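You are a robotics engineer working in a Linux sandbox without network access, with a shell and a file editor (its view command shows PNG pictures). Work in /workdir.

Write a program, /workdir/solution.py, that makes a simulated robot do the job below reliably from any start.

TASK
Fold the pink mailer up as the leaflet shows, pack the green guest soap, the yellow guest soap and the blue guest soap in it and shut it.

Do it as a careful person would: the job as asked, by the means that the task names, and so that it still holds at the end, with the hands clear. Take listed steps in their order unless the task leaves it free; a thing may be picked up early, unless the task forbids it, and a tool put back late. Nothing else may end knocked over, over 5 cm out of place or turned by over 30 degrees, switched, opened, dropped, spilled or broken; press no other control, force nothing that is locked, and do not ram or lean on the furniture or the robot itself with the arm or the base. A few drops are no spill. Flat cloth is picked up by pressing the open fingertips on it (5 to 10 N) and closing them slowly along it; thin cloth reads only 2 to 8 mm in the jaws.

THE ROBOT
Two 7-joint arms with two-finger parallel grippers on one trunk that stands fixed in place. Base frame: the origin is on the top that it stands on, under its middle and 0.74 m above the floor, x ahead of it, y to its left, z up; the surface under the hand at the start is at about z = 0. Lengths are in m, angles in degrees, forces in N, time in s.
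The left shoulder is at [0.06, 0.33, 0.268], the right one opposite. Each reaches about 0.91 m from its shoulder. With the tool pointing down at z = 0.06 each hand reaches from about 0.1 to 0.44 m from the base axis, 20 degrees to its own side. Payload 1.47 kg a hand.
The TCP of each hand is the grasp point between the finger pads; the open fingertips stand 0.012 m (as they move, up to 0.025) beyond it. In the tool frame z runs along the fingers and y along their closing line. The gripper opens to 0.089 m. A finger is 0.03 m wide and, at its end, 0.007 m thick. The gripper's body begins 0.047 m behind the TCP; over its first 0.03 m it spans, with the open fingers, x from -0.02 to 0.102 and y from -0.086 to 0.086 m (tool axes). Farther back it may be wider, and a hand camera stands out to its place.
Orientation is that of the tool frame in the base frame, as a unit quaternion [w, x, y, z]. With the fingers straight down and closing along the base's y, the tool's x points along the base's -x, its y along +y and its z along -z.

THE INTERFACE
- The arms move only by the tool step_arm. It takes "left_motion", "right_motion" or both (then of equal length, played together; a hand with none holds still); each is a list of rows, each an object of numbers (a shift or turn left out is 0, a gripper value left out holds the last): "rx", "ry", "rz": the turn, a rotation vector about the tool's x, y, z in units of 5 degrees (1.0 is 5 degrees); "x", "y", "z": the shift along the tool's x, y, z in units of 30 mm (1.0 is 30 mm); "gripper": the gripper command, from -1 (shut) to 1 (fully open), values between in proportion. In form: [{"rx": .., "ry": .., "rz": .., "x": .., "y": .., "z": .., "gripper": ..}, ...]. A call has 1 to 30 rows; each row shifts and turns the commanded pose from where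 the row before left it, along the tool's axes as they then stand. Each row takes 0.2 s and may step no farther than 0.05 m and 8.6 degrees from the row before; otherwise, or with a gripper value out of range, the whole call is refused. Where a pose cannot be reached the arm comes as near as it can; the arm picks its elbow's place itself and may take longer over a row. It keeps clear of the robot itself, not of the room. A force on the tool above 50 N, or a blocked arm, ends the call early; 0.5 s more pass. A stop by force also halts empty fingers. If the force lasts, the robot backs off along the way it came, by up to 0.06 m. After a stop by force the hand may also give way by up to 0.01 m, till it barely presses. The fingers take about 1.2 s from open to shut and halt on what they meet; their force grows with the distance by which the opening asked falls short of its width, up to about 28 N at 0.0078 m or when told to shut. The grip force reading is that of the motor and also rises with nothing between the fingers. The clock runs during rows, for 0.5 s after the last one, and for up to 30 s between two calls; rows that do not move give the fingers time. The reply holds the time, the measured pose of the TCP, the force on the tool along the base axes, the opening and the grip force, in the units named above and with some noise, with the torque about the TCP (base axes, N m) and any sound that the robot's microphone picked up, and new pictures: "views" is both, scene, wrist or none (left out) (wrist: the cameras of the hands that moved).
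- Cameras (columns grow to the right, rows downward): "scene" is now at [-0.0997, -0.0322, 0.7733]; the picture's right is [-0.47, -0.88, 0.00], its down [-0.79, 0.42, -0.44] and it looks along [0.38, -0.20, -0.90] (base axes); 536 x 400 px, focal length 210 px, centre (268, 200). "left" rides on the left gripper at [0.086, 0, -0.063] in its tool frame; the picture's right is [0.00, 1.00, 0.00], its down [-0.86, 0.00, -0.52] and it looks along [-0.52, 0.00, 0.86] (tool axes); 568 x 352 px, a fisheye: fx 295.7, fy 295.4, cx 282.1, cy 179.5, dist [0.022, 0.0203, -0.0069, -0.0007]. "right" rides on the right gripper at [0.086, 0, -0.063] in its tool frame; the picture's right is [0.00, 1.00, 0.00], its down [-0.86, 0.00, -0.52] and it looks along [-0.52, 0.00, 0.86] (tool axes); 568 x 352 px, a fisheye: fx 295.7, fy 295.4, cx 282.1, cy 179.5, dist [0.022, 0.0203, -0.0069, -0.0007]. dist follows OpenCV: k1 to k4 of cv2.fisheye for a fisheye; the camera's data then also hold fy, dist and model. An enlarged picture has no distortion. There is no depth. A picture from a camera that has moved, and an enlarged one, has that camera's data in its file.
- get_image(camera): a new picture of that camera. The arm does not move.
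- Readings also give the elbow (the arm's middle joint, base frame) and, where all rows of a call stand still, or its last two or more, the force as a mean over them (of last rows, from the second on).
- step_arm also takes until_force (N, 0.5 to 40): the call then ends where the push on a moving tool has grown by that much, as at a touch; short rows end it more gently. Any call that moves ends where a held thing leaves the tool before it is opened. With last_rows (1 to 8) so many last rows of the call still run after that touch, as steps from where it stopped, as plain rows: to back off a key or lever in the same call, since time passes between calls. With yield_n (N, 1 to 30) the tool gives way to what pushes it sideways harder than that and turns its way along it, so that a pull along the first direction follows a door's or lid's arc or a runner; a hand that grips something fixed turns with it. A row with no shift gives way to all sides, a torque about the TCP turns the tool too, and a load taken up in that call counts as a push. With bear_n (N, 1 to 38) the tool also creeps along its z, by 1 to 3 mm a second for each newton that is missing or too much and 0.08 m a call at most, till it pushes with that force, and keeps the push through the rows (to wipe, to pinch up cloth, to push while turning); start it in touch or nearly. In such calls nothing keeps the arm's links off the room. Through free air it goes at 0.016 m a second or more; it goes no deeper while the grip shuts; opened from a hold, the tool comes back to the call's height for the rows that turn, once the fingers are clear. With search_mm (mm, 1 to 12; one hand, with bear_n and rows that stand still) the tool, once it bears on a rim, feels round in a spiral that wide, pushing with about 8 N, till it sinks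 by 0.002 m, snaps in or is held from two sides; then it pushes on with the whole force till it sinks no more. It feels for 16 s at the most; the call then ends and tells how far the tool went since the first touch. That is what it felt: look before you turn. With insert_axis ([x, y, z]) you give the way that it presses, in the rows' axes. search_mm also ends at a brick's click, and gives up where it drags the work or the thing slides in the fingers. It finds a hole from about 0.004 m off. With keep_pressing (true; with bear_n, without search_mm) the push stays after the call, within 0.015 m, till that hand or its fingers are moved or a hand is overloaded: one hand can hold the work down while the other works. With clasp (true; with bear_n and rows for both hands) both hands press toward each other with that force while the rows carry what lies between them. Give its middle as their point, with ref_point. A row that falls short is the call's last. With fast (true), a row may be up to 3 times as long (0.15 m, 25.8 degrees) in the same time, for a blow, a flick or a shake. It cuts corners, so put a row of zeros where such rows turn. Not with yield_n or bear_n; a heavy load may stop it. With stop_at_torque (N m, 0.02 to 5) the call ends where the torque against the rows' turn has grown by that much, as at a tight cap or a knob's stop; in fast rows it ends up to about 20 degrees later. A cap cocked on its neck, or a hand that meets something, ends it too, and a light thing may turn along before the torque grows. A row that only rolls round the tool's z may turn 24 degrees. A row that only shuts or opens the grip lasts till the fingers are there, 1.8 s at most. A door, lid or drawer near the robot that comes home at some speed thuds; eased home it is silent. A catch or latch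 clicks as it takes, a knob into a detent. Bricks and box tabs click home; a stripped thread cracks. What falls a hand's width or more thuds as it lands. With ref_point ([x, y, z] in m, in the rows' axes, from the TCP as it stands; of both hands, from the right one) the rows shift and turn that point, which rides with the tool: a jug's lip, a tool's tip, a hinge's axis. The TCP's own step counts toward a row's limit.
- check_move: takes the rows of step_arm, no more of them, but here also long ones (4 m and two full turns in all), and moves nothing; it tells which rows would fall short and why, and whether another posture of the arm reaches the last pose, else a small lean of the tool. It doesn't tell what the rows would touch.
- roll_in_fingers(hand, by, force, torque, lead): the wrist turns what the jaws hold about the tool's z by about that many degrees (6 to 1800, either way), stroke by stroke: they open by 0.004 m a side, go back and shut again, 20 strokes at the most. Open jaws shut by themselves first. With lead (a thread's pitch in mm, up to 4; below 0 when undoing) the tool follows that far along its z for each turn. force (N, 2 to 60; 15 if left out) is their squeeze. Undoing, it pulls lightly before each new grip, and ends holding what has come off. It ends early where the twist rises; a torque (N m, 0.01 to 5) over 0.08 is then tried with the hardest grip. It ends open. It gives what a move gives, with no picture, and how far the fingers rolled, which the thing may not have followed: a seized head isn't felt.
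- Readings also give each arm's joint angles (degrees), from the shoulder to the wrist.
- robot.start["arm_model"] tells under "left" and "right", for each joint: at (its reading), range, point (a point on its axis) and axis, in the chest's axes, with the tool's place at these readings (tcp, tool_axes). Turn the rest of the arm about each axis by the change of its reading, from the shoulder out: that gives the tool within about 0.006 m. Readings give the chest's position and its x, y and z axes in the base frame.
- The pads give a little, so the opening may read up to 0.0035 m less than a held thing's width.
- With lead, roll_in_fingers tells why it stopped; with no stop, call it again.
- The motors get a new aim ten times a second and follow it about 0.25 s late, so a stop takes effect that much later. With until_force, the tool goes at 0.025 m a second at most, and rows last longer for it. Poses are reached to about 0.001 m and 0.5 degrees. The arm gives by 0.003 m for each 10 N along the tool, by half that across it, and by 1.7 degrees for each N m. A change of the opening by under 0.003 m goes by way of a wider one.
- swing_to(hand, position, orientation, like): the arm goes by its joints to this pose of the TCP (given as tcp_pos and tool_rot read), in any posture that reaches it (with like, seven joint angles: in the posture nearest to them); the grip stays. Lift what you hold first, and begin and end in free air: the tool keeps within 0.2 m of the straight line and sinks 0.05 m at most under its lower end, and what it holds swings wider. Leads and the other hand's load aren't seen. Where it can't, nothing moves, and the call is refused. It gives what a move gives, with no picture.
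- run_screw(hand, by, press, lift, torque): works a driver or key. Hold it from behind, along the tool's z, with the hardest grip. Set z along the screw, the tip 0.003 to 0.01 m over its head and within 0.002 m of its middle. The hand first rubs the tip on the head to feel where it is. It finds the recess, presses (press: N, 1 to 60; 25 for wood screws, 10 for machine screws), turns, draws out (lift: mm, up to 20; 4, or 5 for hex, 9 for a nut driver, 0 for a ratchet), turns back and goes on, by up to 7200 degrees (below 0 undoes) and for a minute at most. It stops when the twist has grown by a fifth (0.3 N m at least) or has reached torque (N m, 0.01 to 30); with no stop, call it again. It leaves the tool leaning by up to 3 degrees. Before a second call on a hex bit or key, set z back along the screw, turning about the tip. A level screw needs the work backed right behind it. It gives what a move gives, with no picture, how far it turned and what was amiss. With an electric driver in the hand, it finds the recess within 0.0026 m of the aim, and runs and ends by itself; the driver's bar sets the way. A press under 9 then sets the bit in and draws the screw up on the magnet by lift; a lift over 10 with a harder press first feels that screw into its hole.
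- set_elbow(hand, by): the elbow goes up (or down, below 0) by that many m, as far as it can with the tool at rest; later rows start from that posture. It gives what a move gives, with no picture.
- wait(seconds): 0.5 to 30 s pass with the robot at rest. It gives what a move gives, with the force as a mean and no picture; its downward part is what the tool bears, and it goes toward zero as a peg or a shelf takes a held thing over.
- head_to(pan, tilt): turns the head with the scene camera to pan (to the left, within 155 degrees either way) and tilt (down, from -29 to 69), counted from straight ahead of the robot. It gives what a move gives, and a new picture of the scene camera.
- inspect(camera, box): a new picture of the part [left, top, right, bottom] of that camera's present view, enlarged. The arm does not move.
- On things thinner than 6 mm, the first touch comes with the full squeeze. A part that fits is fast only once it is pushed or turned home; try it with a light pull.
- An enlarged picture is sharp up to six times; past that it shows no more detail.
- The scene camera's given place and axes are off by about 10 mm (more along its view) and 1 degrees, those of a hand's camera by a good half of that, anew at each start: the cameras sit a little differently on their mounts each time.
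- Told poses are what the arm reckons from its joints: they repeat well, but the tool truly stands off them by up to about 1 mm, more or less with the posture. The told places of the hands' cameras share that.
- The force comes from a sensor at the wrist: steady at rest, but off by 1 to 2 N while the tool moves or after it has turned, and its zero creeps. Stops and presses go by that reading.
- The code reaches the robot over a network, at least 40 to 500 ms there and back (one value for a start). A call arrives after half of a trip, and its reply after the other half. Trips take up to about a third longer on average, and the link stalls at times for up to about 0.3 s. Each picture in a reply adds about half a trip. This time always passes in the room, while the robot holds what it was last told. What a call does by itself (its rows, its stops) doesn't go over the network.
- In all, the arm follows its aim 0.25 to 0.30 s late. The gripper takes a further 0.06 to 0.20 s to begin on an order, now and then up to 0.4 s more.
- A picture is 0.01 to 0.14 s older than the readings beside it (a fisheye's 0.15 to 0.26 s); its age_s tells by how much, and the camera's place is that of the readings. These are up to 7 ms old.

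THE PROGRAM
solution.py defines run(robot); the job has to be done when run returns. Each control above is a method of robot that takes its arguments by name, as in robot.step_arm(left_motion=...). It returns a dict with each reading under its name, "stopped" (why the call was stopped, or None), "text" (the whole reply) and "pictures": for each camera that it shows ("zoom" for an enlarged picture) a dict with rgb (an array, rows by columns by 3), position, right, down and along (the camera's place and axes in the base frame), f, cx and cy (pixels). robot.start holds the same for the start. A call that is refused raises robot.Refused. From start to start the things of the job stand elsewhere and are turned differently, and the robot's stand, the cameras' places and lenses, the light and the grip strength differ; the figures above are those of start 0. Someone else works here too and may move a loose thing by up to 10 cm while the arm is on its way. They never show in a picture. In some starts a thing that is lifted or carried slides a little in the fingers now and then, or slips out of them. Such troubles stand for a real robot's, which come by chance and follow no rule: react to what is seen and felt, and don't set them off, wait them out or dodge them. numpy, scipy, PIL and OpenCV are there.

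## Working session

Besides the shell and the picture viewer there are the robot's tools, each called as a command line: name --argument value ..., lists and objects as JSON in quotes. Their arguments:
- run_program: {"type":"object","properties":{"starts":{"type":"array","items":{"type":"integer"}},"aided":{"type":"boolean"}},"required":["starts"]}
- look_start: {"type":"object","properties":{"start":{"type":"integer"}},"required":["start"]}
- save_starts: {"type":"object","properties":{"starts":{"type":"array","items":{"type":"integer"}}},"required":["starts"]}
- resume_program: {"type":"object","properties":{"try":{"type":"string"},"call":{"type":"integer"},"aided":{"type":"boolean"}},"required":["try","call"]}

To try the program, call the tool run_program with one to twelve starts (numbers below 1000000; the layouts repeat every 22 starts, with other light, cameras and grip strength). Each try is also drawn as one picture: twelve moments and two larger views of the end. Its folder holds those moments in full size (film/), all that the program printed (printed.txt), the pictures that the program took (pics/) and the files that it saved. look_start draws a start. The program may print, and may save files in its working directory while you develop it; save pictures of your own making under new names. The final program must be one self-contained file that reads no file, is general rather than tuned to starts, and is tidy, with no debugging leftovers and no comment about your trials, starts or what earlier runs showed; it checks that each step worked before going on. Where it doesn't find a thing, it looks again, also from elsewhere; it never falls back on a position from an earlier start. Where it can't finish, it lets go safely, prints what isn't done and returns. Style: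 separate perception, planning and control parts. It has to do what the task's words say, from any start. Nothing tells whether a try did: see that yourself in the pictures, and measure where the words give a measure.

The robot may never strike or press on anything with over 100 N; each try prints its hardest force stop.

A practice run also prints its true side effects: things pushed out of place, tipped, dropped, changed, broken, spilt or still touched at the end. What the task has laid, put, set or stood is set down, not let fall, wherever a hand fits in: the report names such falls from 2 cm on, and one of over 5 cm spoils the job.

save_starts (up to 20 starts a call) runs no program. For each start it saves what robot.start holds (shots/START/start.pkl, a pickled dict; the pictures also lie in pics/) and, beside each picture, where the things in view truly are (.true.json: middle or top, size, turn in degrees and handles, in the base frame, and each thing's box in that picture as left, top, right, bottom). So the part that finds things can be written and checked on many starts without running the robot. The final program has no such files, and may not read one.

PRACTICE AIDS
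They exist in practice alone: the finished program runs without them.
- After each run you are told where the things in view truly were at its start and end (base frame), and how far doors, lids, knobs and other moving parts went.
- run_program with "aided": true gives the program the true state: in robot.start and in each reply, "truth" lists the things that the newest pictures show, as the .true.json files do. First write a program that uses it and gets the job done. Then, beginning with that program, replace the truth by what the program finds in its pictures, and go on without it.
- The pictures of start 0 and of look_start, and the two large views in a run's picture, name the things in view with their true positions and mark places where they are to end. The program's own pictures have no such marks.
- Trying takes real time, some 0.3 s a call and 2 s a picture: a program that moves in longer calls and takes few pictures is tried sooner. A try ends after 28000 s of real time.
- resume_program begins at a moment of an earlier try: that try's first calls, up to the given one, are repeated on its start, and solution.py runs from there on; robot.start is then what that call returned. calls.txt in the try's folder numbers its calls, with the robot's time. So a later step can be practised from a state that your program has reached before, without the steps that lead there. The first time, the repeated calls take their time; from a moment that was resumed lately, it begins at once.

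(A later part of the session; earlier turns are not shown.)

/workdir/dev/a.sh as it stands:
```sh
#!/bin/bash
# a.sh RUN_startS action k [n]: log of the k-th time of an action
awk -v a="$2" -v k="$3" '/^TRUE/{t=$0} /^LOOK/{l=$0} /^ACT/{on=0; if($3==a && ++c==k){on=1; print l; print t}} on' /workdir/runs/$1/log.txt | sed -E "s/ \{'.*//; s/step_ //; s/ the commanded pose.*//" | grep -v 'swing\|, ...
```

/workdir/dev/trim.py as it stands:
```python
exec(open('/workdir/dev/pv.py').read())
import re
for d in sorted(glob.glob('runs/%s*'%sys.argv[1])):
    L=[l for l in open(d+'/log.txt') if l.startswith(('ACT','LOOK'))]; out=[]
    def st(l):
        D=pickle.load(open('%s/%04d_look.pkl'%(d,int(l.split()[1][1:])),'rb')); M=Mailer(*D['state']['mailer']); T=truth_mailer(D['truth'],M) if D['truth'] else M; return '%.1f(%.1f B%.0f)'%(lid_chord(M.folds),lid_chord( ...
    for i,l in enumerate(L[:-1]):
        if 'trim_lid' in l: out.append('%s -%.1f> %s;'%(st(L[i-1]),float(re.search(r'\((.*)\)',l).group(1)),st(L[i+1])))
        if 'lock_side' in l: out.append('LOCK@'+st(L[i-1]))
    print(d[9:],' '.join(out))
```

```bash
cd /workdir && sed -n 1,330p src/c_planning.py
```

```text
# ======================================================================================================
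# Planning: the strokes that fold the card, where to work, and how the arms get there
# ======================================================================================================
# Card springs back by about two fifths of a fold, so each crease is bent well past where it is to stay.

CRUISE = 250                                # height of the fingertips between jobs, above the standing lid
AHEAD = Frame(0, 0, -90)                    # the mailer is worked on with its lid away from the robot
LOOKOUT = (240, 305, 330, 90, 12, -5)
STANDBY = (365, 330, 330, 90, 0, -5)
OUTLOOKS = ((330, 300, 330, 90, -20, 0), (130, 260, 290, 10, 0, 0), (200, 310, 250, 250, 12, 10), LOOKOUT)
SWIVELS = np.arange(-30, 61, 5)             # the leans of the elbow to choose from
BERTH = 10                                  # the robot keeps its hands this much farther from its bases
UPRIGHT = 90.8                              # slope of the lid while a side is folded
SLOTS, SLOT_Y = (-55, 55, 0), 4             # where the soaps lie in the box
LEANS, STEEP_LEANS = (0, 15, -15, 22, -22, 30, -30), (38, -38, -46, -54, -62)
SKEWS = (0, 15, -15, 33, -33)               # a soap in a tight spot is taken with the hand leaning and askew
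LOW_LIFT, HIGH_LIFT = 28, 70                # a soap is carried over the table and over the box's wall

# Spots on opposite edges where a finger of the left hand and one of the right can take the flat blank between them:
# X, Y and the bearing of the push.
CLASPS = ([((-X, Y, 0), (X, Y, 180)) for X, Y in ((87.5, 223), (135.7, 165), (147, 77), (147, -77))]
          + [((front, -104.5, 90), (end, 250, 270)) for front, end in ((80, 55), (-30, 55), (30, -55), (-80, -55))])
CLASPS = np.array(CLASPS + [spots[::-1] for spots in CLASPS])
BLANK_MIDDLE = np.array([0, 52])
BLANK_CORNERS = np.array([(side * X, Y, 0) for side in NAME for X, Y in (
    (50, -104), (123, -101), (147, -88), (214, -47), (217, 0), (214, 47), (147, 88), (136, 182), (82, 244), (30, 250))])


def sweep(start, end, step):
    return np.linspace(start, end, 1 + max(1, math.ceil(abs(end - start) / step)))


def through(*stages):
    return [values for a, b in zip(stages, stages[1:]) for values in np.linspace(a, b, 9)]


def card_point(folds, panel, X, Y, inward=0):
    """Where a point of the flat blank gets to in the mailer's frame, and the way its panel faces."""
    axes, origin = Mailer(0, 0, 0, folds).panel_frames()[panel]
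    return axes @ [X, Y, inward] + origin, axes[:, 2]


def lid_slope(folds):
    return folds["back"] + folds["lid"]


def tuck_slope(folds):
    return lid_slope(folds) + folds["tuck"]


def lid_chord(folds):
    """The slope of the line from the back crease to the end of the tuck."""
    return bearing(card_point(folds, "tuck", 0, 250)[0][1:] - [51.5, HALF_CARD])


def side_chord(folds, side):
    """The slope of the line from a side flap's root to its end."""
    X, _, z = card_point(folds, ("inner", side), side * 214.2, 0)[0]
    return bearing([side * X - 103.2, z - HALF_CARD])


def side_curl(folds, side):
    return folds["top", side] + folds["inner", side]


def finger_behind(mailer, side, contact, camera, out=0, back=0):
    """The pose in which shut fingertips touch a panel's outer face."""
    point, inward = contact
    pose = mailer.pose(side, *point, camera, out, back)
    outward, axes = -np.append(mailer.way(side * inward[0], inward[1]), inward[2]), tool_axes(pose)
    pose[:3] += outward * (BLADE * abs(outward @ axes[:, 0]) + PAD * abs(outward @ axes[:, 1]))
    return pose


def lid_finger(mailer, side, X, radius, slope, drop=0, lean=0):
    """A fingertip behind the lid, placed by its distance and slope from the back crease."""
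    return mailer.pose(side, X, 51.5 + radius * cos(slope), radius * sin(slope) - drop, TO_FRONT, back=lean,
                       at=(BLADE + 1, 0, 0))


def loosen_lid(mailer, side, bearing_pose):
    """From a fingertip that bears on the tuck's end, up by friction and down again: that leaves the end raised."""
    _, Y, z = mailer.local(bearing_pose[:3])
    radius = Y - 51.5 - BLADE - 1.5
    slopes = [0.5, 1, 2, 3, *sweep(4, 30, 2), 25, 22, 18, 14]
    return ([lid_finger(mailer, side, 0, radius - 2 * (slope / 24) ** 2, slope, -z) for slope in slopes]
            + [lid_finger(mailer, side, 0, 198, 10), lid_finger(mailer, side, 0, 204, 6)])


def raise_lid(mailer, side):
    """From under the raised end of the tuck, up to a right angle and back."""
    def finger(radius, slope):
        drop = np.interp(slope, [2.5, 15, 50, 70], [7, 11, 5, 9])
        return lid_finger(mailer, side, 30, radius, slope, drop, min(22, (slope - 2.5) * 2.5))

    return ([finger(204, 2.5), finger(199, 2.5)] + [finger(194, slope) for slope in sweep(2.5, 95, 3.5)]
            + [finger(195, slope) for slope in sweep(85, 50, 9)] + [finger(212, 50), finger(255, 60)])


def stand_lid(mailer, side, top):
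    """Pushes the leaning lid forward to the slope `top`."""
    rest = min(lid_chord(mailer.folds), 85)
    return [shifted(lid_finger(mailer, side, -30, 198.5, rest, 10), mailer.way(0, 9))] + [
        lid_finger(mailer, side, -30, np.interp(slope, [90, 140], [186, 163]), slope) for slope in sweep(rest, top, 5)]


def trim_lid(mailer, side, slope):
    """Pushes the standing lid to that slope, from behind or from the front."""
    rest = lid_chord(mailer.folds)
    sense = np.sign(slope - rest)
    return [mailer.pose(side, 40, 51.5 + 184 * cos(stage), 184 * sin(stage), TO_FRONT, at=(sense * (BLADE + HALF_CARD), 0, 0))
            for stage in (rest - 5 * sense, *sweep(rest, slope, 1), slope, slope, rest, rest - 3 * sense)]


def overfold_back(mailer, side):
    """Lays the lid forward, slides down its back and bends the back wall itself, which spares the lid's crease."""
    return stand_lid(mailer, side, 140) + [lid_finger(mailer, side, -30, radius, slope, -HALF_CARD) for radius, slope in (
        (140, 138), (120, 137), (100, 136), (82, 134), (65, 131), (48, 128), (48, 134), (48, 140), (48, 146), (48, 150))]


class Edge:
    """The free edge of a flat flap, as the fingers that pry it up meet it."""

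    def __init__(self, mailer, side, crease, out, along, length, gap):
        self.upright, self.length = mailer.pose(side, *crease, 0, TO_FRONT, gap=gap), length
        self.depth, self.span = (PAD, 2 * BLADE) if out[0] else (BLADE, gap + 2 * PAD)
        self.out, self.along = (np.append(mailer.way(side * X, Y), 0) for X, Y in (out, along))

    def pose(self, fold, push, corner=1, below=0, twist=5, roll=0, lean=0):
        """One corner of the fingertips, `push` into the edge and `below` it."""
        aside = self.along * corner * self.span / 2
        pose = self.upright.copy()
        pose[3:6] += [twist * np.cross(self.out, self.along)[2], *(self.out * lean - self.along * roll)[:2]]
        out, up = spin(fold) @ [self.length, -HALF_CARD] + spin(-lean) @ [0, -below] + [-push, HALF_CARD]
        turned = tool_axes(pose) @ tool_axes(self.upright).T
        pose[:3] += self.out * out + aside + [0, 0, up] - turned @ (aside - self.out * self.depth)
        return pose

    def pry(self, push, harder, top, rise=7):
        """One corner lifts the edge by friction; the other stays low, takes it over and carries it up."""
        first, roll = (math.degrees(math.asin(ratio)) for ratio in (rise / self.length, (rise - 0.5) / self.span))
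        path = [self.pose(first * k, push + harder * min(1, 2 * k), roll=roll * k) for k in np.linspace(0.1, 1, 7)]
        push += harder
        path += [self.pose(first, push, twist=twist, roll=roll) for twist in (2, 0)]
        return path + [self.pose(first + (top - first) * k, push * np.interp(k, [0.4, 1], [1, 0.6]), -1, rise - 0.5, -3,
                                 roll * max(0, 1 - 2 * k), 8 * min(1, 2.5 * k)) for k in np.linspace(0, 1, 16) ** 1.15]

    def follow(self, folds, pushes):
        """Goes with the raised edge; near the top the hand leans away from the lid."""
        return [self.pose(fold, push, -1, 8, 0, np.interp(fold, [60, 85], [0, 18]), np.interp(fold, [60, 85], [8, 0]))
                for fold, push in np.broadcast(folds, pushes)]


def front_edge(mailer, side):
    return Edge(mailer, side, (74, -51.5), (0, -1), (1, 0), 53, 28)


def side_edge(mailer, side):
    return Edge(mailer, side, (103.2, 29), (1, 0), (0, 1), 111, 0)


def front_finger(mailer, side, fold, clear, X=70):
    below = np.interp(fold, [60, 90], [18, 8])
    _, Y, z = card_point({"front": fold}, "front", 0, -104.5 + below * (fold >= 90), -HALF_CARD)[0]
    return mailer.pose(side, X, Y - BLADE - clear, max(2.5, z - below * (fold < 90)), TO_FRONT)


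def fold_front(mailer, side, top, X=70):
    rest = min(mailer.folds["front"], 75)
    return [front_finger(mailer, side, rest, 8, X)] + [front_finger(mailer, side, fold, -2, X) for fold in sweep(rest, top, 6)]


def leave_front(mailer, side, top):
    return [front_finger(mailer, side, fold, 0) for fold in sweep(top - 8, 70, 12)] + [
        at_height(front_finger(mailer, side, 70, 0), 75)]


def ear_finger(mailer, side, wall, fold, clear=0, radius=36, camera=TO_FRONT, out=0, back=0):
    ear, sense = (wall + " ear", RIGHT), PANELS[wall][2][1]
    Y = sense * (51.5 + np.interp(fold, [70, 130], [22, 15 if wall == "back" else 8]))
    contact = card_point({wall: 87, ear: fold}, ear, 100 + radius, Y, -HALF_CARD - clear)
    return finger_behind(mailer, side, contact, camera, out, back)


def fold_back_ear(mailer, side):
    """The way in and the way out. A first stroke from under the wing brings the ear to where a finger fits behind it."""
    def slanted(fold, clear=0):
        return ear_finger(mailer, side, "back", fold, clear, 42, 210, 38, 8)

    def upright(fold, clear=0):
        return ear_finger(mailer, side, "back", fold, clear, np.interp(fold, [35, 90], [50, 36]),
                          back=np.interp(fold, [35, 158], [-25, -30]))

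    first = [drawn_back(slanted(-12, 6), 50), slanted(-12, 6), *map(slanted, sweep(-4, 64, 8)), slanted(64, 8)]
    round_it = [mailer.pose(side, 178, -3, 24, 200, 8, 6), mailer.pose(side, 168, -5, 35, 260, -3, -9)]
    return (first + round_it + [upright(32, 7), *map(upright, sweep(32, 172, 7))],
            [*map(upright, sweep(160, 100, 12)), upright(92, 12), mailer.pose(side, 125, -15, 90, TO_FRONT, back=-20)])


def fold_front_ear(mailer, side):
    def finger(fold, clear=0):
        return ear_finger(mailer, side, "front", fold, clear, back=np.interp(fold, [30, 70, 110, 150], [0, -12, -12, 0]))

    return ([at_height(finger(-20, 8), 90), finger(-20, 8), *map(finger, sweep(-10, 172, 7))],
            [*map(finger, sweep(160, 100, 12)), finger(92, 12), mailer.pose(side, 115, -35, 90, TO_FRONT)])


def side_grip(mailer, side, X, z, gap):
    """Fingers astride a side; the hand leans if the plug on its back would not pass the top of the standing lid."""
    overhang = 39 - card_point(mailer.folds, "tuck", 0, 250)[0][1]
    return mailer.pose(side, X, -24, z, TO_FRONT, back=-np.clip(0.6 * overhang, 0, 8), gap=gap)


def roll_side(mailer, side):
    """Shut fingers roll the side flap over the ears and open on top of it.

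    An open finger gives way to a push on its back, so the fingers stay shut for as long as they push sideways.
    """
    outer, top, inner = (("outer", RIGHT), ("top", RIGHT), ("inner", RIGHT))
    rest, bent = mailer.folds["outer", side], max(side_curl(mailer.folds, side), 0)

    def finger(fold, bend, clear=0):
        X, _, z = card_point({outer: fold, top: bend / 2, inner: bend / 2}, inner, 214.2, 0, -HALF_CARD)[0]
        slope = max(90, fold + bend)
        return side_grip(mailer, side, X + clear + PAD - 10 * cos(slope), max(2, z - 10 * sin(slope)), 0)

    return ([finger(rest, bent, 20)] + [finger(fold, bent) for fold in sweep(rest, 90, 5)]
            + [finger(90, bend) for bend in sweep(bent, 88, 8)]
            + [side_grip(mailer, side, 63.5 + 18.5 * gap / 54, 62, gap) for gap in sweep(0, 54, 4.5)])


def roll_curled_side(mailer, side):
    """A flap that has sprung back curled is taken between the open fingers; the outer one stands it up."""
    def fingers(fold, gap=72, out=0, clear=0):
        return mailer.pose(side, 104.2 + 58 * cos(fold) + clear, -24, max(2, 58 * sin(fold) - 10), TO_FRONT, out,
                           gap=gap, at=(0, -gap / 2, 0))

    rest = min(mailer.folds["outer", side], 80)
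    return ([fingers(rest, clear=9), *map(fingers, sweep(rest, 90, 5))]
            + [fingers(90, gap, 18) for gap in sweep(72, 54, 4.5)])


def hook_side(mailer, side):
    """The inner finger hooks the rolled flap's end down into the box."""
    return [side_grip(mailer, side, 82, z, 54) for z in (62, 62, 62, 58, 54, 48, 42)]


def pinch_side(mailer, side):
    """Goes down astride the rolled flap and shuts on it, which stands the inner wall upright."""
    return [side_grip(mailer, side, *values) for values in (
        (86.5, 41, 54), (86.5, 40, 38), (86.5, 12, 38), (92, 12, 38), (92, 12, 26), (96, 12, 26), (96, 12, 18),
        (100, 12, 18), (100, 12, 3))]


def tuck_grip(mailer, side, X, gap, above=0, depth=25, **folds):
    folds = {**mailer.folds, **folds}
    _, Y, z = card_point(folds, "tuck", 0, 204.3 + depth + above)[0]
    return mailer.pose(side, X, Y, z, TO_MIDDLE, back=90 - tuck_slope(folds), gap=gap)


def tuck_finger(side, mailer, clear):
    """A finger that hangs past the edge of the raised tuck."""
    _, Y, z = card_point(mailer.folds, "tuck", 0, 223)[0]
    thickness = np.interp(z, [7, 11], [PAD, 13.4])
    return mailer.pose(side, 87.5 + thickness + clear, Y + 7 * sin(tuck_slope(mailer.folds)), max(0, z - 26), TO_FRONT)


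def edge_finger(spot, camera, lean, mailer, clear):
    """A finger on the table, flat against the blank's edge and leaning along it."""
    edge = Frame(*mailer.point(*spot[:2])[:2], mailer.yaw + spot[2])
    return edge.pose(RIGHT, -PAD - clear, -12 * np.sign(lean), BLADE * abs(sin(lean)), camera, back=lean)


def dig_risk(side, path):
    """Above zero where a fingertip that bears on the table would rub away from its arm's base, and so dig in."""
    path = np.array(path)[:, :2]
    steps, arms = np.diff(path, axis=0), path[1:] - BASE[side]
    return max(min(50 - abs(wrap(bearing(step) - bearing(arm))), (400 - np.linalg.norm(arm)) / 4)
               for step, arm in zip(steps, arms))


def finger_path(finger, stages):
    path = [finger(stage, 8) for stage in stages]
    return [drawn_back(path[0], 150), *path, drawn_back(path[-1], 150)]


def slide(mailer, start, goal):
    """The mailer at stages along its way from one place to another."""
    stages = 5 + int(abs(wrap(goal.yaw - start.yaw)) / 6)
    return [mailer.moved(start.toward(goal, part)) for part in np.linspace(0, 1, stages)]


def fold_wing(mailer, side):
    def finger(fold, clear=0):
        wing = ("wing", RIGHT)
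        contact = card_point({**mailer.folds, wing: fold}, wing, 129, 170.5, -HALF_CARD - clear)
        return finger_behind(mailer, side, contact, TO_FRONT, np.interp(fold, [90, 140], [15, 0]),
                             np.interp(fold, [20, 80], [0, -15]))

    return ([finger(-8, 8), *map(finger, sweep(0, 163, 7))],
            [*map(finger, sweep(151, 91, 12)), finger(80, 12), shifted(finger(80, 12), z=60)])


def fold_tuck(mailer, side):
    """A fingertip on the bent tuck's edge takes it round, and lets it come back."""
    def finger(more, tuck):
        _, Y, z = card_point({**mailer.folds, "lid": mailer.folds["lid"] + more, "tuck": tuck}, "tuck", 0, 250, -HALF_CARD)[0]
        return mailer.pose(side, -25, Y, z, TO_FRONT, back=-15)

    path = [finger(*folds) for folds in through((0, mailer.folds["tuck"]), (3, 55), (5, 100), (0, 60))]
    return [shifted(path[0], z=10)] + path


def tuck_in(mailer, side):
    """Astride the tuck's crease, the front finger curls the tuck under; the back one then brings the lid down."""
    def fingers(slope, tuck, depth):
        folds = {**mailer.folds, "lid": slope - mailer.folds["back"], "tuck": tuck}
        _, Y, z = card_point(folds, "tuck", 0, 204.3 + depth, -HALF_CARD)[0]
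        return mailer.pose(side, -10, Y, z, TO_END, back=-15, gap=45, at=(0, 22.5, 0))

    path = [fingers(*stage) for stage in through((lid_slope(mailer.folds), mailer.folds["tuck"], 32), (146, 70, 32),
                                                 (147, 127, 32), (155, 131, 28), (167, 114, 19))]
    return [shifted(path[0], z=10)] + path + [shifted(path[-1], mailer.way(0, Y), z)
                                              for Y, z in through((0, 0), (-18, -2), (-19, -16))]


def lower_lid(mailer, side, slope):
    """Comes down on the lid and turns it to that slope."""
```

```bash
cd /workdir && cat src/d_control.py; dev/a.sh 098_start1 lock_side 1; python3 dev/trim.py 098
```

```text
# ======================================================================================================
# Control: moving the hands and feeling for contact
# ======================================================================================================

class Hands:
    """Drives both hands by poses, and keeps track of what they were last told."""

    def __init__(self, robot):
        self.robot, self.last = robot, robot.start
        self.aim = {side: self.measured(side) for side in NAME}
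        self.heard, self.busy = "", LEFT

    def call(self, name, **arguments):
        try:
            reply = getattr(self.robot, name)(**arguments)
        except self.robot.Refused as refusal:
            raise Trouble(str(refusal)) from None
        if "left_tcp_pos" in reply:
            self.last = reply
        self.heard += reply["text"]
        return reply

    def wait(self, seconds=0.5):
        self.call("wait", seconds=seconds)

    def gap(self, side):
        return self.last[NAME[side] + "_grip_width"] * 1000

    def force(self, side):
        return np.array(self.last.get(NAME[side] + "_mean force", self.last[NAME[side] + "_wrist_force"]))

    def measured(self, side, gap=None):
        w, x, y, z = self.last[NAME[side] + "_tool_rot"]
        axes = Rotation.from_quat([x, y, z, w]).as_matrix()
        gap, tail = self.gap(side) if gap is None else gap, -axes[:, 2]
        tip = np.array(self.last[NAME[side] + "_tcp_pos"]) * 1000 - tail * finger_reach(gap)
        lean = spin(bearing(tail))[:, 0] * math.degrees(math.acos(min(1, tail[2])))
        return np.array([*tip, bearing(turn([lean[1], -lean[0], 0]) @ axes[:, 0]), *lean, gap])

    def swing(self, side, pose, joints):
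        """Goes through free air to a pose, in the posture given."""
        self.grip(side, pose[6])
        tcp, axes = tcp_of(pose)
        x, y, z, w = Rotation.from_matrix(axes).as_quat().tolist()
        reply = self.call("swing_to", hand=NAME[side], position=(tcp / 1000).tolist(), orientation=[w, x, y, z],
                          like=joints.tolist())
        if reply["stopped"]:
            self.aim[side] = self.measured(side, pose[6])
            raise Trouble(reply["stopped"])
        self.aim[side] = pose

    def grip(self, side, gap):
        if gap != self.aim[side][6]:
            self.move({side: with_gap(self.aim[side], gap)})

    def _row(self, side, pose):
        (start, before), (end, after) = tcp_of(self.aim[side]), tcp_of(pose)
        rotation = np.degrees(Rotation.from_matrix(before.T @ after).as_rotvec())
        values = np.append(before.T @ (end - start) / 30, rotation / 5).round(7)
        row = dict(zip(("x", "y", "z", "rx", "ry", "rz"), values.tolist()))
        if pose[6] != self.aim[side][6]:
            row["gripper"] = float(np.clip(2 * pose[6] / WIDE - 1, -1, 1))
        self.aim[side] = pose
        return row

    def _timed(self, paths, pace):
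        """The poses row by row. The arms lag and would cut a sharp corner, so they rest there."""
        paths = {side: np.vstack([self.aim[side], path]) for side, path in paths.items()}
        rows, speed = {side: [] for side in paths}, None
        for leg in range(1, max(map(len, paths.values()))):
            ends = {side: path[np.minimum([leg - 1, leg], len(path) - 1)] for side, path in paths.items()}
            steps = max(steps_needed(a, b, pace) for a, b in ends.values())
            before, speed = speed, np.array([b[:3] - a[:3] for a, b in ends.values()]) / steps
            corner = leg > 1 and np.linalg.norm(speed - before) > 12
            for side, (a, b) in ends.items():
                rows[side] += [a] * (2 if corner else 0) + between(a, b, steps)
        return rows

    def move(self, paths, pace=35, alarms=6):
        """Moves one hand or both together through poses, by at most `pace` a row.

        Card that springs off a finger is reported as a lost load and halts both hands; so many alarms are passed over.
        """
        rest, self.busy = self._timed(paths, pace), min(paths)
        while any(rest.values()):
            rows = {NAME[side] + "_motion": [self._row(side, pose) for pose in rest[side][:30]] for side in rest}
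            reply = self.call("step_arm", **rows)
            if reply["stopped"] or "short by" in reply["text"] or "out of reach" in reply["text"]:
                row = re.search(r"row (\d+)", reply["text"])
                rest = {side: path[int(row.group(1)) - 1 if row else 0:] for side, path in rest.items()}
                idle = {side: self.aim[side] for side in NAME if side not in rest}
                self.aim = {side: self.measured(side, rest.get(side, [self.aim[side]])[0][6]) for side in NAME}
                if "left the tool" not in reply["text"]:
                    raise Blocked(reply["stopped"] or "a pose is out of reach")
                if not alarms:
                    raise Trouble(reply["stopped"])
                if idle:
                    self.move(idle, 2, alarms - 1)
                return self.move(rest, pace + 1, alarms - 1)
            rest = {side: path[30:] for side, path in rest.items()}

    def settle(self, *sides):
        """In free air, takes out what the hands have drifted from their aims."""
        goals = {side: self.aim[side] for side in sides}
        for _ in range(2):
            now = {side: self.measured(side, goal[6]) for side, goal in goals.items()}
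            off = {side: goal for side, goal in goals.items() if np.abs(pose_change(now[side], goal)).max() > 0.8}
            if off:
                self.aim.update({side: now[side] for side in off})
                self.move(off)

    def go(self, goals):
        self.move(goals)
        self.settle(*goals)

    def touch(self, poses):
        """Lands the fingertips gently on the table; gives the height at which each came to rest."""
        self.move({side: [shifted(pose, z=z) for z in (6, 4, 3, *np.arange(2.4, -2.1, -0.4))]
                   for side, pose in poses.items()})
        return {side: self.measured(side)[2] for side in poses}

    def press(self, side, force, brace=(0, 0)):
        """Presses on flat card below the hand, with no sideways load but `brace`."""
        pose, zero = self.aim[side], self.force(side)
        self.move({side: [at_height(pose, z) for z in (8, 6, 5, *np.arange(4.4, 1.9, -0.4), 1, -0.5, -2)]})
        felt = self.force(side) - zero
        more = force / max(felt[2], 8)
        self.move({side: shifted(at_height(pose, max(-14, 2.3 - 4.3 * more)), (felt[:2] * more + brace) / 2.3)}, 2)
        felt = self.force(side) - zero
        deeper = max(-14.5 - self.aim[side][2], min(0, felt[2] - force) / 3)
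        self.move({side: shifted(self.aim[side], (felt[:2] + brace) / 3.5, deeper)}, 2)

    def bear(self, side, way, force):
        """Lands 5 mm before an edge and pushes on it with that force; gives the depth of the push."""
        pose, zero = self.aim[side], self.force(side)[:2] @ way
        start, depth = at_height(pose, self.touch({side: at_height(pose, 0)})[side] - 0.6), force / 2.2
        for _ in range(4):
            self.move({side: [at_height(self.aim[side], start[2]), shifted(start, way * (5 + depth))]}, 2)
            lacking = force - (zero - self.force(side)[:2] @ way)
            if lacking < 0.8:
                return depth
            depth += min(3, lacking / 1.5)
        raise Trouble("the card's edge was not felt")

    def pinch(self, side, thickest):
        """Shuts the fingers on card."""
        self.grip(side, 0)
        if not 0.8 < self.gap(side) < thickest:
            raise Trouble("the fingers did not close on the card")

    def holds(self, side, widest):
        return self.aim[side][6] + 4 < self.gap(side) < widest + 4

    def set_down(self, side, path, widest):
        """Carries a soap along a path and lowers it gently at the end."""
        if not self.holds(side, widest):
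            raise Trouble("the fingers did not close on the soap")
        self.move({side: path[:-1]}, 16, alarms=0)
        self.settle(side)
        self.move({side: shifted(path[-1], z=8)}, 8, alarms=0)
        self.move({side: shifted(path[-1], z=-0.5)}, 1)

    def rise(self, side, height=CRUISE):
        """Lets go of any card and takes the hand straight up."""
        if self.aim[side][2] < height - 15:
            if self.aim[side][6] < 25 and self.gap(side) > 0.8:
                self.grip(side, max(30, self.gap(side) + 15))
            self.move({side: [shifted(self.aim[side], z=z) for z in (4, 8, 14)] + [at_height(self.aim[side], height)]})
LOOK #428 (274,-92,-90.2) F=84 B=83 L=11 lFE=96 lBE=93 lO=44 rFE=-12 rBE=-10 3.3s
TRUE      (273,-91,-90.3) F=84 B=83 L=7 lFE=96 lBE=93 lO=44 rFE=-11 rBE=-12
ACT #428 lock_side [-1]
  #432 t962 l[-332.3,30.8,329.4] F[0,0,0] g0.0 r[76.6,-24.4,57.0] F[0,-1,-1] g88.8 
  #434 t964 l[-332.3,30.8,329.5] F[0,0,0] g0.0 r[75.8,-24.1,11.8] F[0,0,-2] g88.8 
  #435 t967 l[-332.3,30.8,329.4] F[-1,0,0] g0.0 r[75.3,-23.7,2.4] F[2,-4,12] g89.3 
  #436 t968 l[-332.3,30.8,329.4] F[0,0,0] g0.0 r[75.2,-23.7,2.3] F[2,0,16] g89.3 
  #437 t969 l[-332.3,30.8,329.4] F[0,0,0] g0.0 r[75.2,-23.7,2.3] F[3,-2,19] g89.3 
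  #439 t975 l[-69.3,-90.0,249.9] F[0,0,0] g0.0 r[75.5,-23.7,2.3] F[1,-2,19] g89.3 
  #440 t977 l[-70.0,-89.8,39.8] F[0,0,0] g0.0 r[75.5,-23.7,2.3] F[0,-3,18] g89.3 
  #441 t984 l[-191.6,-24.0,68.9] F[-5,-1,5] g0.0 r[75.5,-23.5,2.2] F[1,-2,18] g89.3 
  #442 t990 l[-70.4,-24.4,63.0] F[0,0,1] g22.7 r[75.5,-23.4,2.2] F[1,-2,19] g89.3 
  #443 t994 l[-81.9,-23.5,42.4] F[0,0,1] g53.6 r[75.5,-23.4,2.1] F[1,-2,19] g89.3 
  #444 t996 l[-86.6,-23.6,38.5] F[0,0,0] g38.7 r[75.4,-23.5,2.8] F[0,-1,2] g89.3 stopped in row 6 (left hand): the held thing left the tool;
  #445 t997 l[-86.3,-23.6,38.6] F[0,0,-1] g38.7 r[75.6,-23.4,2.2] F[1,-3,22] g89.3 
  #446 t1004 l[-97.3,-23.9,13.7] F[2,-2,6] g19.2 r[75.4,-23.3,2.2] F[2,-4,24] g89.3 
  #447 wait t1005 l[-97.5,-23.8,13.8] F[2,-2,6] g18.4 r[75.3,-23.2,2.2] F[2,-4,24] g89.3 
TROUBLE the side did not roll down [('lock_side', 2060), ('lock_side', 1904)]
  #448 t1007 l[-97.8,-23.8,14.4] F[-1,0,0] g33.6 r[75.3,-23.2,2.2] F[2,-4,24] g89.3 
  #449 t1010 l[-99.8,-25.0,250.7] F[0,0,0] g33.6 r[75.3,-23.2,2.1] F[3,-4,24] g89.3 
  #450 t1014 l[-373.6,59.9,250.6] F[-1,0,0] g33.6 r[75.2,-23.3,2.0] F[2,-4,24] g89.3 
  #451 t1016 l[-373.0,60.1,250.7] F[-1,0,0] g33.6 r[78.5,-26.6,249.1] F[0,-1,-2] g88.8 
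  #452 t1019 l[-372.9,60.1,250.7] F[-1,0,0] g33.6 r[190.1,62.4,249.7] F[0,-1,-2] g88.8 
  #453 t1020 l[-372.9,60.1,250.8] F[0,0,0] g0.0 r[189.5,62.3,249.9] F[0,-1,-1] g88.8 
LOOK #460 (273,-93,-90.4) F=89 B=83 L=11 lFE=90 lBE=90 lO=52 lT=95 lI=9 rFE=-12 rBE=-9 3.9s
TRUE      (273,-92,-90.6) F=89 B=86 L=7 lFE=90 lBE=90 lO=52 lT=95 lI=9 rFE=-11 rBE=-12Traceback (most recent call last):
  File "/workdir/dev/trim.py", line 8, in <module>
    if 'trim_lid' in l: out.append('%s -%.1f> %s;'%(st(L[i-1]),float(re.search(r'\((.*)\)',l).group(1)),st(L[i+1])))
                                                                     ^^^^^^^^^^^^^^^^^^^^^^^^^^^^^^
AttributeError: 'NoneType' object has no attribute 'group'
```

```bash
cd /workdir && cat dev/j.sh dev/a.sh; dev/j.sh 098_start1 428 470 | head -40; cat dev/shim.py; cat dev/abort.txt
```

```text
#!/bin/bash
# usage: j.sh RUN_startS [from to]
sed 's/\.[0-9]\([],]\)/\1/g; s/, / /g; s/ step_ / /' $(ls -d /workdir/runs/$1*|head -1)/joints.txt | awk -v a=${2:-0} -v b=${3:-99999} '{n=substr($1,2)+0; if(n>=a&&n<=b) print}'
#!/bin/bash
# a.sh RUN_startS action k [n]: log of the k-th time of an action
awk -v a="$2" -v k="$3" '/^TRUE/{t=$0} /^LOOK/{l=$0} /^ACT/{on=0; if($3==a && ++c==k){on=1; print l; print t}} on' /workdir/runs/$1/log.txt | sed -E "s/ \{'.*//; s/step_ //; s/ the commanded pose.*//" | grep -v 'swing\|,2[45][0-9]\.[0-9]\].*,3[23][0-9]\.[0-9]\]\|,3[23][0-9]\.[0-9]\].*,[23][2-5][0-9]\.[0-9]\]' | cut -c1-190 | head -${4:-40}
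#429 lock_side r [-27 -55 20 138 29 92 -12] lee 55 err 0 
#430 lock_side swing r [48 -46 -28 144 -20 78 -118] lee 129 err 1 
#431 lock_side r [63 -49 -16 148 -12 79 -124] lee 125 err 0 
#432 lock_side r [61 -29 -25 171 -20 37 -124] lee 34 err 1 
#434 lock_side r [63 -14 -28 172 -20 21 -125] lee 29 err 1 
#435 lock_side r [64 -11 -29 172 -18 18 -126] lee 29 err 2 
#436 lock_side r [64 -11 -29 172 -19 17 -126] lee 28 err 2 
#437 lock_side r [64 -11 -29 172 -19 17 -126] lee 29 err 2 
#438 lock_side swing l [-2 -40 9 143 6 76 -116] lee 81 err 1 
#439 lock_side l [27 -26 36 129 15 73 -124] lee 55 err 1 
#440 lock_side l [21 -0 49 148 0 31 -110] lee 71 err 2 
#441 lock_side l [22 -22 30 161 17 39 -142] lee 56 err 4 pred [19 -23 35 161 20 40 -144] 
#442 lock_side l [18 0 43 142 -0 37 -118] lee 122 err 0 
#443 lock_side l [18 3 42 145 -3 32 -116] lee 112 err 0 
#444 lock_side l [17 2 42 146 -3 31 -117] lee 108 err 0 
#445 lock_side r [63 -11 -29 173 -19 17 -125] lee 28 err 2 
#446 lock_side l [17 5 41 149 -8 26 -114] lee 98 err 1 
#447 lock_side wait  
#448 lock_side l [17 5 41 149 -7 25 -115] lee 96 err 2 
#449 lock_side l [21 -24 32 129 13 72 -132] lee 116 err 6 pred [16 -26 37 129 16 73 -135] 
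#450 lock_side l [-0 -40 8 143 5 76 -126] lee 79 err 1 
#451 lock_side r [62 -50 -15 149 -12 79 -125] lee 122 err 1 
#452 lock_side r [45 -46 -27 144 -19 78 -118] lee 123 err 1 
#453 lock_side l [-0 -40 8 143 5 76 -126] lee 79 err 0 
#454 lock_side swing l [-27 -54 19 136 28 94 -12] lee 57 err 1 
#455 lock_side r [47 -46 -27 142 -19 80 -118] lee 126 err 1 
#456 lock_side swing r [-27 -55 19 136 28 94 -13] lee 57 err 2 
#461 lock_side r [-27 -55 19 138 29 93 -13] lee 56 err 0 
#462 lock_side swing r [47 -46 -28 144 -20 78 -117] lee 128 err 1 
#463 lock_side r [63 -49 -16 148 -12 79 -124] lee 124 err 0 
#464 lock_side r [61 -29 -26 171 -20 37 -124] lee 34 err 1 
#466 lock_side r [63 -15 -28 172 -20 22 -125] lee 29 err 0 
#467 lock_side r [64 -11 -29 172 -18 18 -126] lee 28 err 2 
#468 lock_side r [63 -11 -29 173 -19 17 -126] lee 27 err 2 
#469 lock_side r [63 -11 -29 173 -19 17 -126] lee 28 err 2 
#470 lock_side swing l [-1 -40 8 143 6 76 -116] lee 81 err 1 

# ---------------------------------------------------------------- DEV SHIM
import pickle, time, zlib, os, traceback
np.set_printoptions(suppress=True, linewidth=200, precision=1)
LOG = open('log.txt', 'w')
def log(*a): print(*a, file=LOG, flush=True)
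def key_name(k): return 'pink mailer ' + ({'front': 'front wall', 'back': 'back wall', 'lid': 'lid', 'tuck': 'tuck flap', 'bottom': 'x'}[k] if isinstance(k, str) else NAME[k[1]] + ' ' + {'outer': 'outer wall', 'top': 'wall top', 'inner': 'inner wall', 'wing': 'lid wing'}.get(k[0], k[0]))
def ab(k): return k[0].upper() if isinstance(k, str) else NAME[k[1]][0] + ''.join(w[0] for w in k[0].split()).upper()
def fmt(M): return '(%.0f,%.0f,%.1f) ' % (*M.xy, M.yaw) + ' '.join('%s=%.0f' % (ab(k), v) for k, v in M.folds.items() if abs(v) > 1.5)
def truth_mailer(T, old):
    m = T.get('pink mailer')
    K = {'pink mailer back wall': (0, 51.5), 'pink mailer front wall': (0, -51.5), 'pink mailer right outer wall': (103.2, 0), 'pink mailer left outer wall': (-103.2, 0)}
    P = [(K[n], T[n]['pivot']) for n in K if n in T] + ([((0, 0), m['centre'])] if m else [])
    for s in NAME:
        o = T.get('pink mailer %s outer wall' % NAME[s]); i = T.get('pink mailer %s inner wall' % NAME[s])
        if o: P.append(((s * (103.2 + 26.5 * cos(o['now'])), 0), o['centre']))
        if i and i['centre'][2] < 0.003: P += [((s * 163.2, 0), i['pivot']), ((s * 188.7, 0), i['centre'])]
    if len(P) < 2: return old
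    A = np.array([p[0] for p in P], float); Q = np.array([p[1][:2] for p in P]) * 1000; a = A - A.mean(0); q = Q - Q.mean(0)
    yaw = math.degrees(math.atan2((a[:, 0] * q[:, 1] - a[:, 1] * q[:, 0]).sum(), (a * q).sum()))
    return Mailer(*(Q.mean(0) - spin(yaw) @ A.mean(0)), yaw, {k: T[key_name(k)]['now'] if key_name(k) in T else old.folds[k] for k in PANELS})
def truth_soaps(T): return {c: Frame(*np.array(T[c + ' guest soap']['centre'][:2]) * 1000, T[c + ' guest soap']['yaw']) for c in SOAPS if c + ' guest soap' in T}
def flat_m(M): return (*M.xy, M.yaw, dict(M.folds))
def flat_s(S): return {c: (*f.xy, f.yaw) for c, f in S.items()}
class Dbg:
    def __init__(s, robot, state):
        s.r = robot; s.start = dict(robot.start); s.Refused = robot.Refused; s.n = 0; s.T = {}; s.pics = []; s.act = ''
        if state: s.start['arm_model'] = state['arm_model']; s.n = state['n']
    def __getattr__(s, name):
        def f(**k):
            s.n += 1; prev = s.job.hands.last
            try: r = getattr(s.r, name)(**k)
            except s.Refused as e: log('  #%d REFUSED' % s.n, name, str(e)[:200]); raise
            s.T.update({t['name']: t for t in r.get('truth', [])})
            for c, p in (r.get('pictures') or {}).items():
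                p = dict(p); p['png'] = cv2.imencode('.png', p.pop('rgb'))[1].tobytes(); s.pics.append((k.get('camera', c), p))
            ex = [l for l in r['text'].split('\n') if not l.startswith(('t:', 'left_', 'right_', 'chest', 'head pan', 'stops so far', 'hardest', 'taken', 'truth')) and 'joints allow' not in l and 'as much as was asked' not in l]
            if name in ('step_arm', 'swing_to', 'wait'):
                H = s.job.hands; keep = H.last; H.last = r; B = s.job.scene.mailer if s.job.scene else Frame(0, 0, 0)
                log('  #%d' % s.n, name[:5], 't%.0f' % r['t'], ' '.join('%s%s F%s g%.1f' % (NAME[q][0], B.local(H.measured(q)[:3]).round(1).tolist(), np.r_[spin(-B.yaw) @ H.force(q)[:2], H.force(q)[2]].round().astype(int).tolist(), H.gap(q)) for q in NAME).replace(', ', ','), ' | '.join(ex)[:240]); H.last = keep
                joints_log(s, name, k, prev, r)
            return r
        return f
JLOG = open('joints.txt', 'w'); ROWS = {LEFT: [], RIGHT: []}
_row = Hands._row
def row(self, side, pose): ROWS[side].append(pose); return _row(self, side, pose)
Hands._row = row
def joints_log(s, name, k, prev, r):
    P = s.job.planner; out = []
    for q in NAME:
        now = np.array(r[NAME[q] + '_joint angles']); j = None
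        if name == 'swing_to' and k['hand'] == NAME[q]: j = np.array(k['like'])
        if name == 'step_arm' and ROWS[q]:
            j = np.array(prev[NAME[q] + '_joint angles']); rows = ROWS[q]
            if r['stopped'] or 'short by' in r['text']:
                m = re.search(r'row (\d+)', r['text']); H = s.job.hands; keep = H.last; H.last = r; rows = rows[:int(m.group(1)) - 1 if m else 0] + [H.measured(q)]; H.last = keep
            for p in rows[::-1][::2][::-1]: j = P.arms[q].follow(j[None], p)[0][0]
        ROWS[q] = []
        if j is not None: out.append('%s %s lee %.0f err %.0f' % (NAME[q][0], now.round(1).tolist(), P.leeway(q, now[None])[0], abs(j - now).max()) + (' pred %s' % j.round().tolist() if abs(j - now).max() > 4 else ''))
    print('#%d' % s.n, s.act, name[:5], ' | '.join(out), 'LEANT' * ('leant' in r['text']), file=JLOG, flush=True)
def dump(job, kind, before, **more):
    R = job.hands.robot; S = job.scene
    state = dict(n=R.n, arm_model=R.start['arm_model'], errors=job.eyes.errors, mailer=flat_m(S.mailer), soaps=flat_s(S.soaps), latched=job.latched, set_down=job.set_down, aim=job.hands.aim,
                 extra={k: v for k, v in job.__dict__.items() if k not in ('hands', 'eyes', 'planner', 'expected')})
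    pickle.dump(dict(kind=kind, act=R.act, before=before, pics=R.pics, truth=R.T, state=state, **more), open('%04d_%s.pkl' % (R.n, kind), 'wb')); R.pics = []
def wrap_eye(name):
    real = getattr(Eyes, name, None)
    def f(self, *a):
        job = JOB; R = job.hands.robot; R.T = {}; R.pics = []; S = self.scene; before = (flat_m(S.mailer), flat_s(S.soaps)); t = time.process_time(); out = None
        try:
            if TRUTH or not real:
                if name == 'look': self.all_views(); out = True; S.mailer = truth_mailer(R.T, a[0]); S.soaps.update(truth_soaps(R.T))
                else: self.picture(a[0])
                if name == 'confirm_soap':
                    out = truth_soaps(R.T)[a[1]]; out.yaw = S.soaps[a[1]].yaw + (out.yaw - S.soaps[a[1]].yaw + 90) % 180 - 90
                    if out.off(S.soaps[a[1]], 30) > 20: S.soaps[a[1]] = out; raise Trouble('soap moved')
            else:
                out = real(self, *a)
            return out
        finally:
            if name == 'look':
                log('LOOK #%d' % R.n, fmt(S.mailer), '%.1fs' % (time.process_time() - t), {c[0]: np.r_[f.xy, f.yaw].round().astype(int).tolist() for c, f in S.soaps.items()})
                if R.T and not TRUTH: log('TRUE     ', fmt(truth_mailer(R.T, S.mailer)), {c[0]: np.r_[f.xy, f.yaw].round().astype(int).tolist() for c, f in truth_soaps(R.T).items()})
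            dump(job, name, before, args=[flat_m(x) if isinstance(x, Mailer) else x for x in a])
    setattr(Eyes, name, f)
for name in ('look', 'confirm', 'confirm_soap'): wrap_eye(name)
_attempt = Job.attempt
def attempt(self, action, *a):
    R = self.hands.robot; R.act = action.__name__; log('ACT #%d' % R.n, R.act, [x.xy.round().tolist() if isinstance(x, Frame) else x for x in a])
    COUNT[R.act] = COUNT.get(R.act, 0) + 1
    if STOP and COUNT.get(STOP[0], 0) >= STOP[1] or sum(COUNT.values()) > MOST: raise Unfinished('dev stop')
    def act(*a):
        try: return action(*a)
        except Trouble as e: log('TROUBLE', e, [(f.name, f.lineno) for f in traceback.extract_tb(e.__traceback__)][1:]); raise
    act.__name__ = action.__name__
    return _attempt(self, act, *a)
Job.attempt = attempt; COUNT = {}
_survey = Eyes.survey
def survey(self, views):
    R = JOB.hands.robot
    try: _survey(self, views)
    finally: pickle.dump(dict(pics=R.pics, truth=R.T, table=self.scene and self.scene.table.__dict__, blank=self.scene and flat_m(self.scene.mailer), arm_model=R.start['arm_model']), open('survey.pkl', 'wb'))
    log('SURVEY', fmt(self.scene.mailer), self.scene.table.low, self.scene.table.high)
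Eyes.survey = survey
_init = Job.__init__
def init(self, robot):
    global JOB
    state = RESUME and pickle.load(open(RESUME, 'rb'))['state']
    R = Dbg(robot, state); R.job = JOB = self; _init(self, R)
    if state:
        sv = pickle.load(open(os.path.dirname(RESUME) + '/survey.pkl', 'rb')); pickle.dump(sv, open('survey.pkl', 'wb'))
        tb = Table.__new__(Table); tb.__dict__ = sv['table']; E = self.eyes; E.errors = state['errors']; E.scene = Scene(tb, Mailer(*state['mailer'])); E.scene.soaps = {c: Frame(*v) for c, v in state['soaps'].items()}
        p = dict(sv['pics'][0][1]); p['rgb'] = cv2.imdecode(np.frombuffer(p['png'], np.uint8), 1); E.overview = E._view('scene', p)
        def pc(p): p = dict(p); p['rgb'] = cv2.imdecode(np.frombuffer(p['png'], np.uint8), 1); return p
        V = [E._view(c, pc(p)) for c, p in sv['pics'][-4:-1]]; blank = Mailer(*sv['blank']) if 'blank' in sv else truth_mailer(sv['truth'], Mailer(0, 0, 0)); E.backdrops = [(v, blank) for v in V]
        self.__dict__.update(state['extra']); self.hands.aim = state['aim']; self.planner.lay_out(E.scene); R.act = "resume"; D = pickle.load(open(RESUME, "rb")); E.scene.mailer = Mailer(*D["before"][0]); E.look(Mailer(*D["args"][0]))
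Job.__init__ = init
_run = run
def run(robot):
    try: _run(robot)
    except Exception: traceback.print_exc(file=LOG); print(traceback.format_exc()[-600:]); LOG.flush()
    if STOP or MOST < 200: robot.head_to(pan=150, tilt=-20)
_step = Job.step
def step(self, name, *a, **k):
    global FROM
    if FROM and FROM not in name: self.steps_done = self.__dict__.get("steps_done", []) + [name]
    if name in self.__dict__.setdefault("steps_done", []): return
    FROM = None; _step(self, name, *a, **k); self.steps_done = self.steps_done + [name]
Job.step = step
if 'main' in globals(): Job.run = main
def snap(job, cams=('scene',)):
    for c in cams:
        if c == 'scene': job.eyes.close_up(job.mailer)
        else: job.eyes.picture(c)
    if job.hands.robot.T: log('TRUE     ', fmt(truth_mailer(job.hands.robot.T, job.mailer)))
_lock=Job.lock_side
def lock_side(self,side):
    k=int(self.hands.robot.start['left_tcp_pos'][0]*1e4)%4
    if COUNT.get('lock_side')==k and self.scene.table.high[0]>420:
        def mv(paths,pace=35,alarms=6):
            if pace==2.5:
                del self.hands.move
                if k==2 or self.planner.lead==LEFT: Hands.move(self.hands,{side:paths[side][:3]},pace)
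                raise Trouble('dev abort')
            return Hands.move(self.hands,paths,pace,alarms)
        self.hands.move=mv
    return _lock(self,side)
Job.lock_side=lock_side
```

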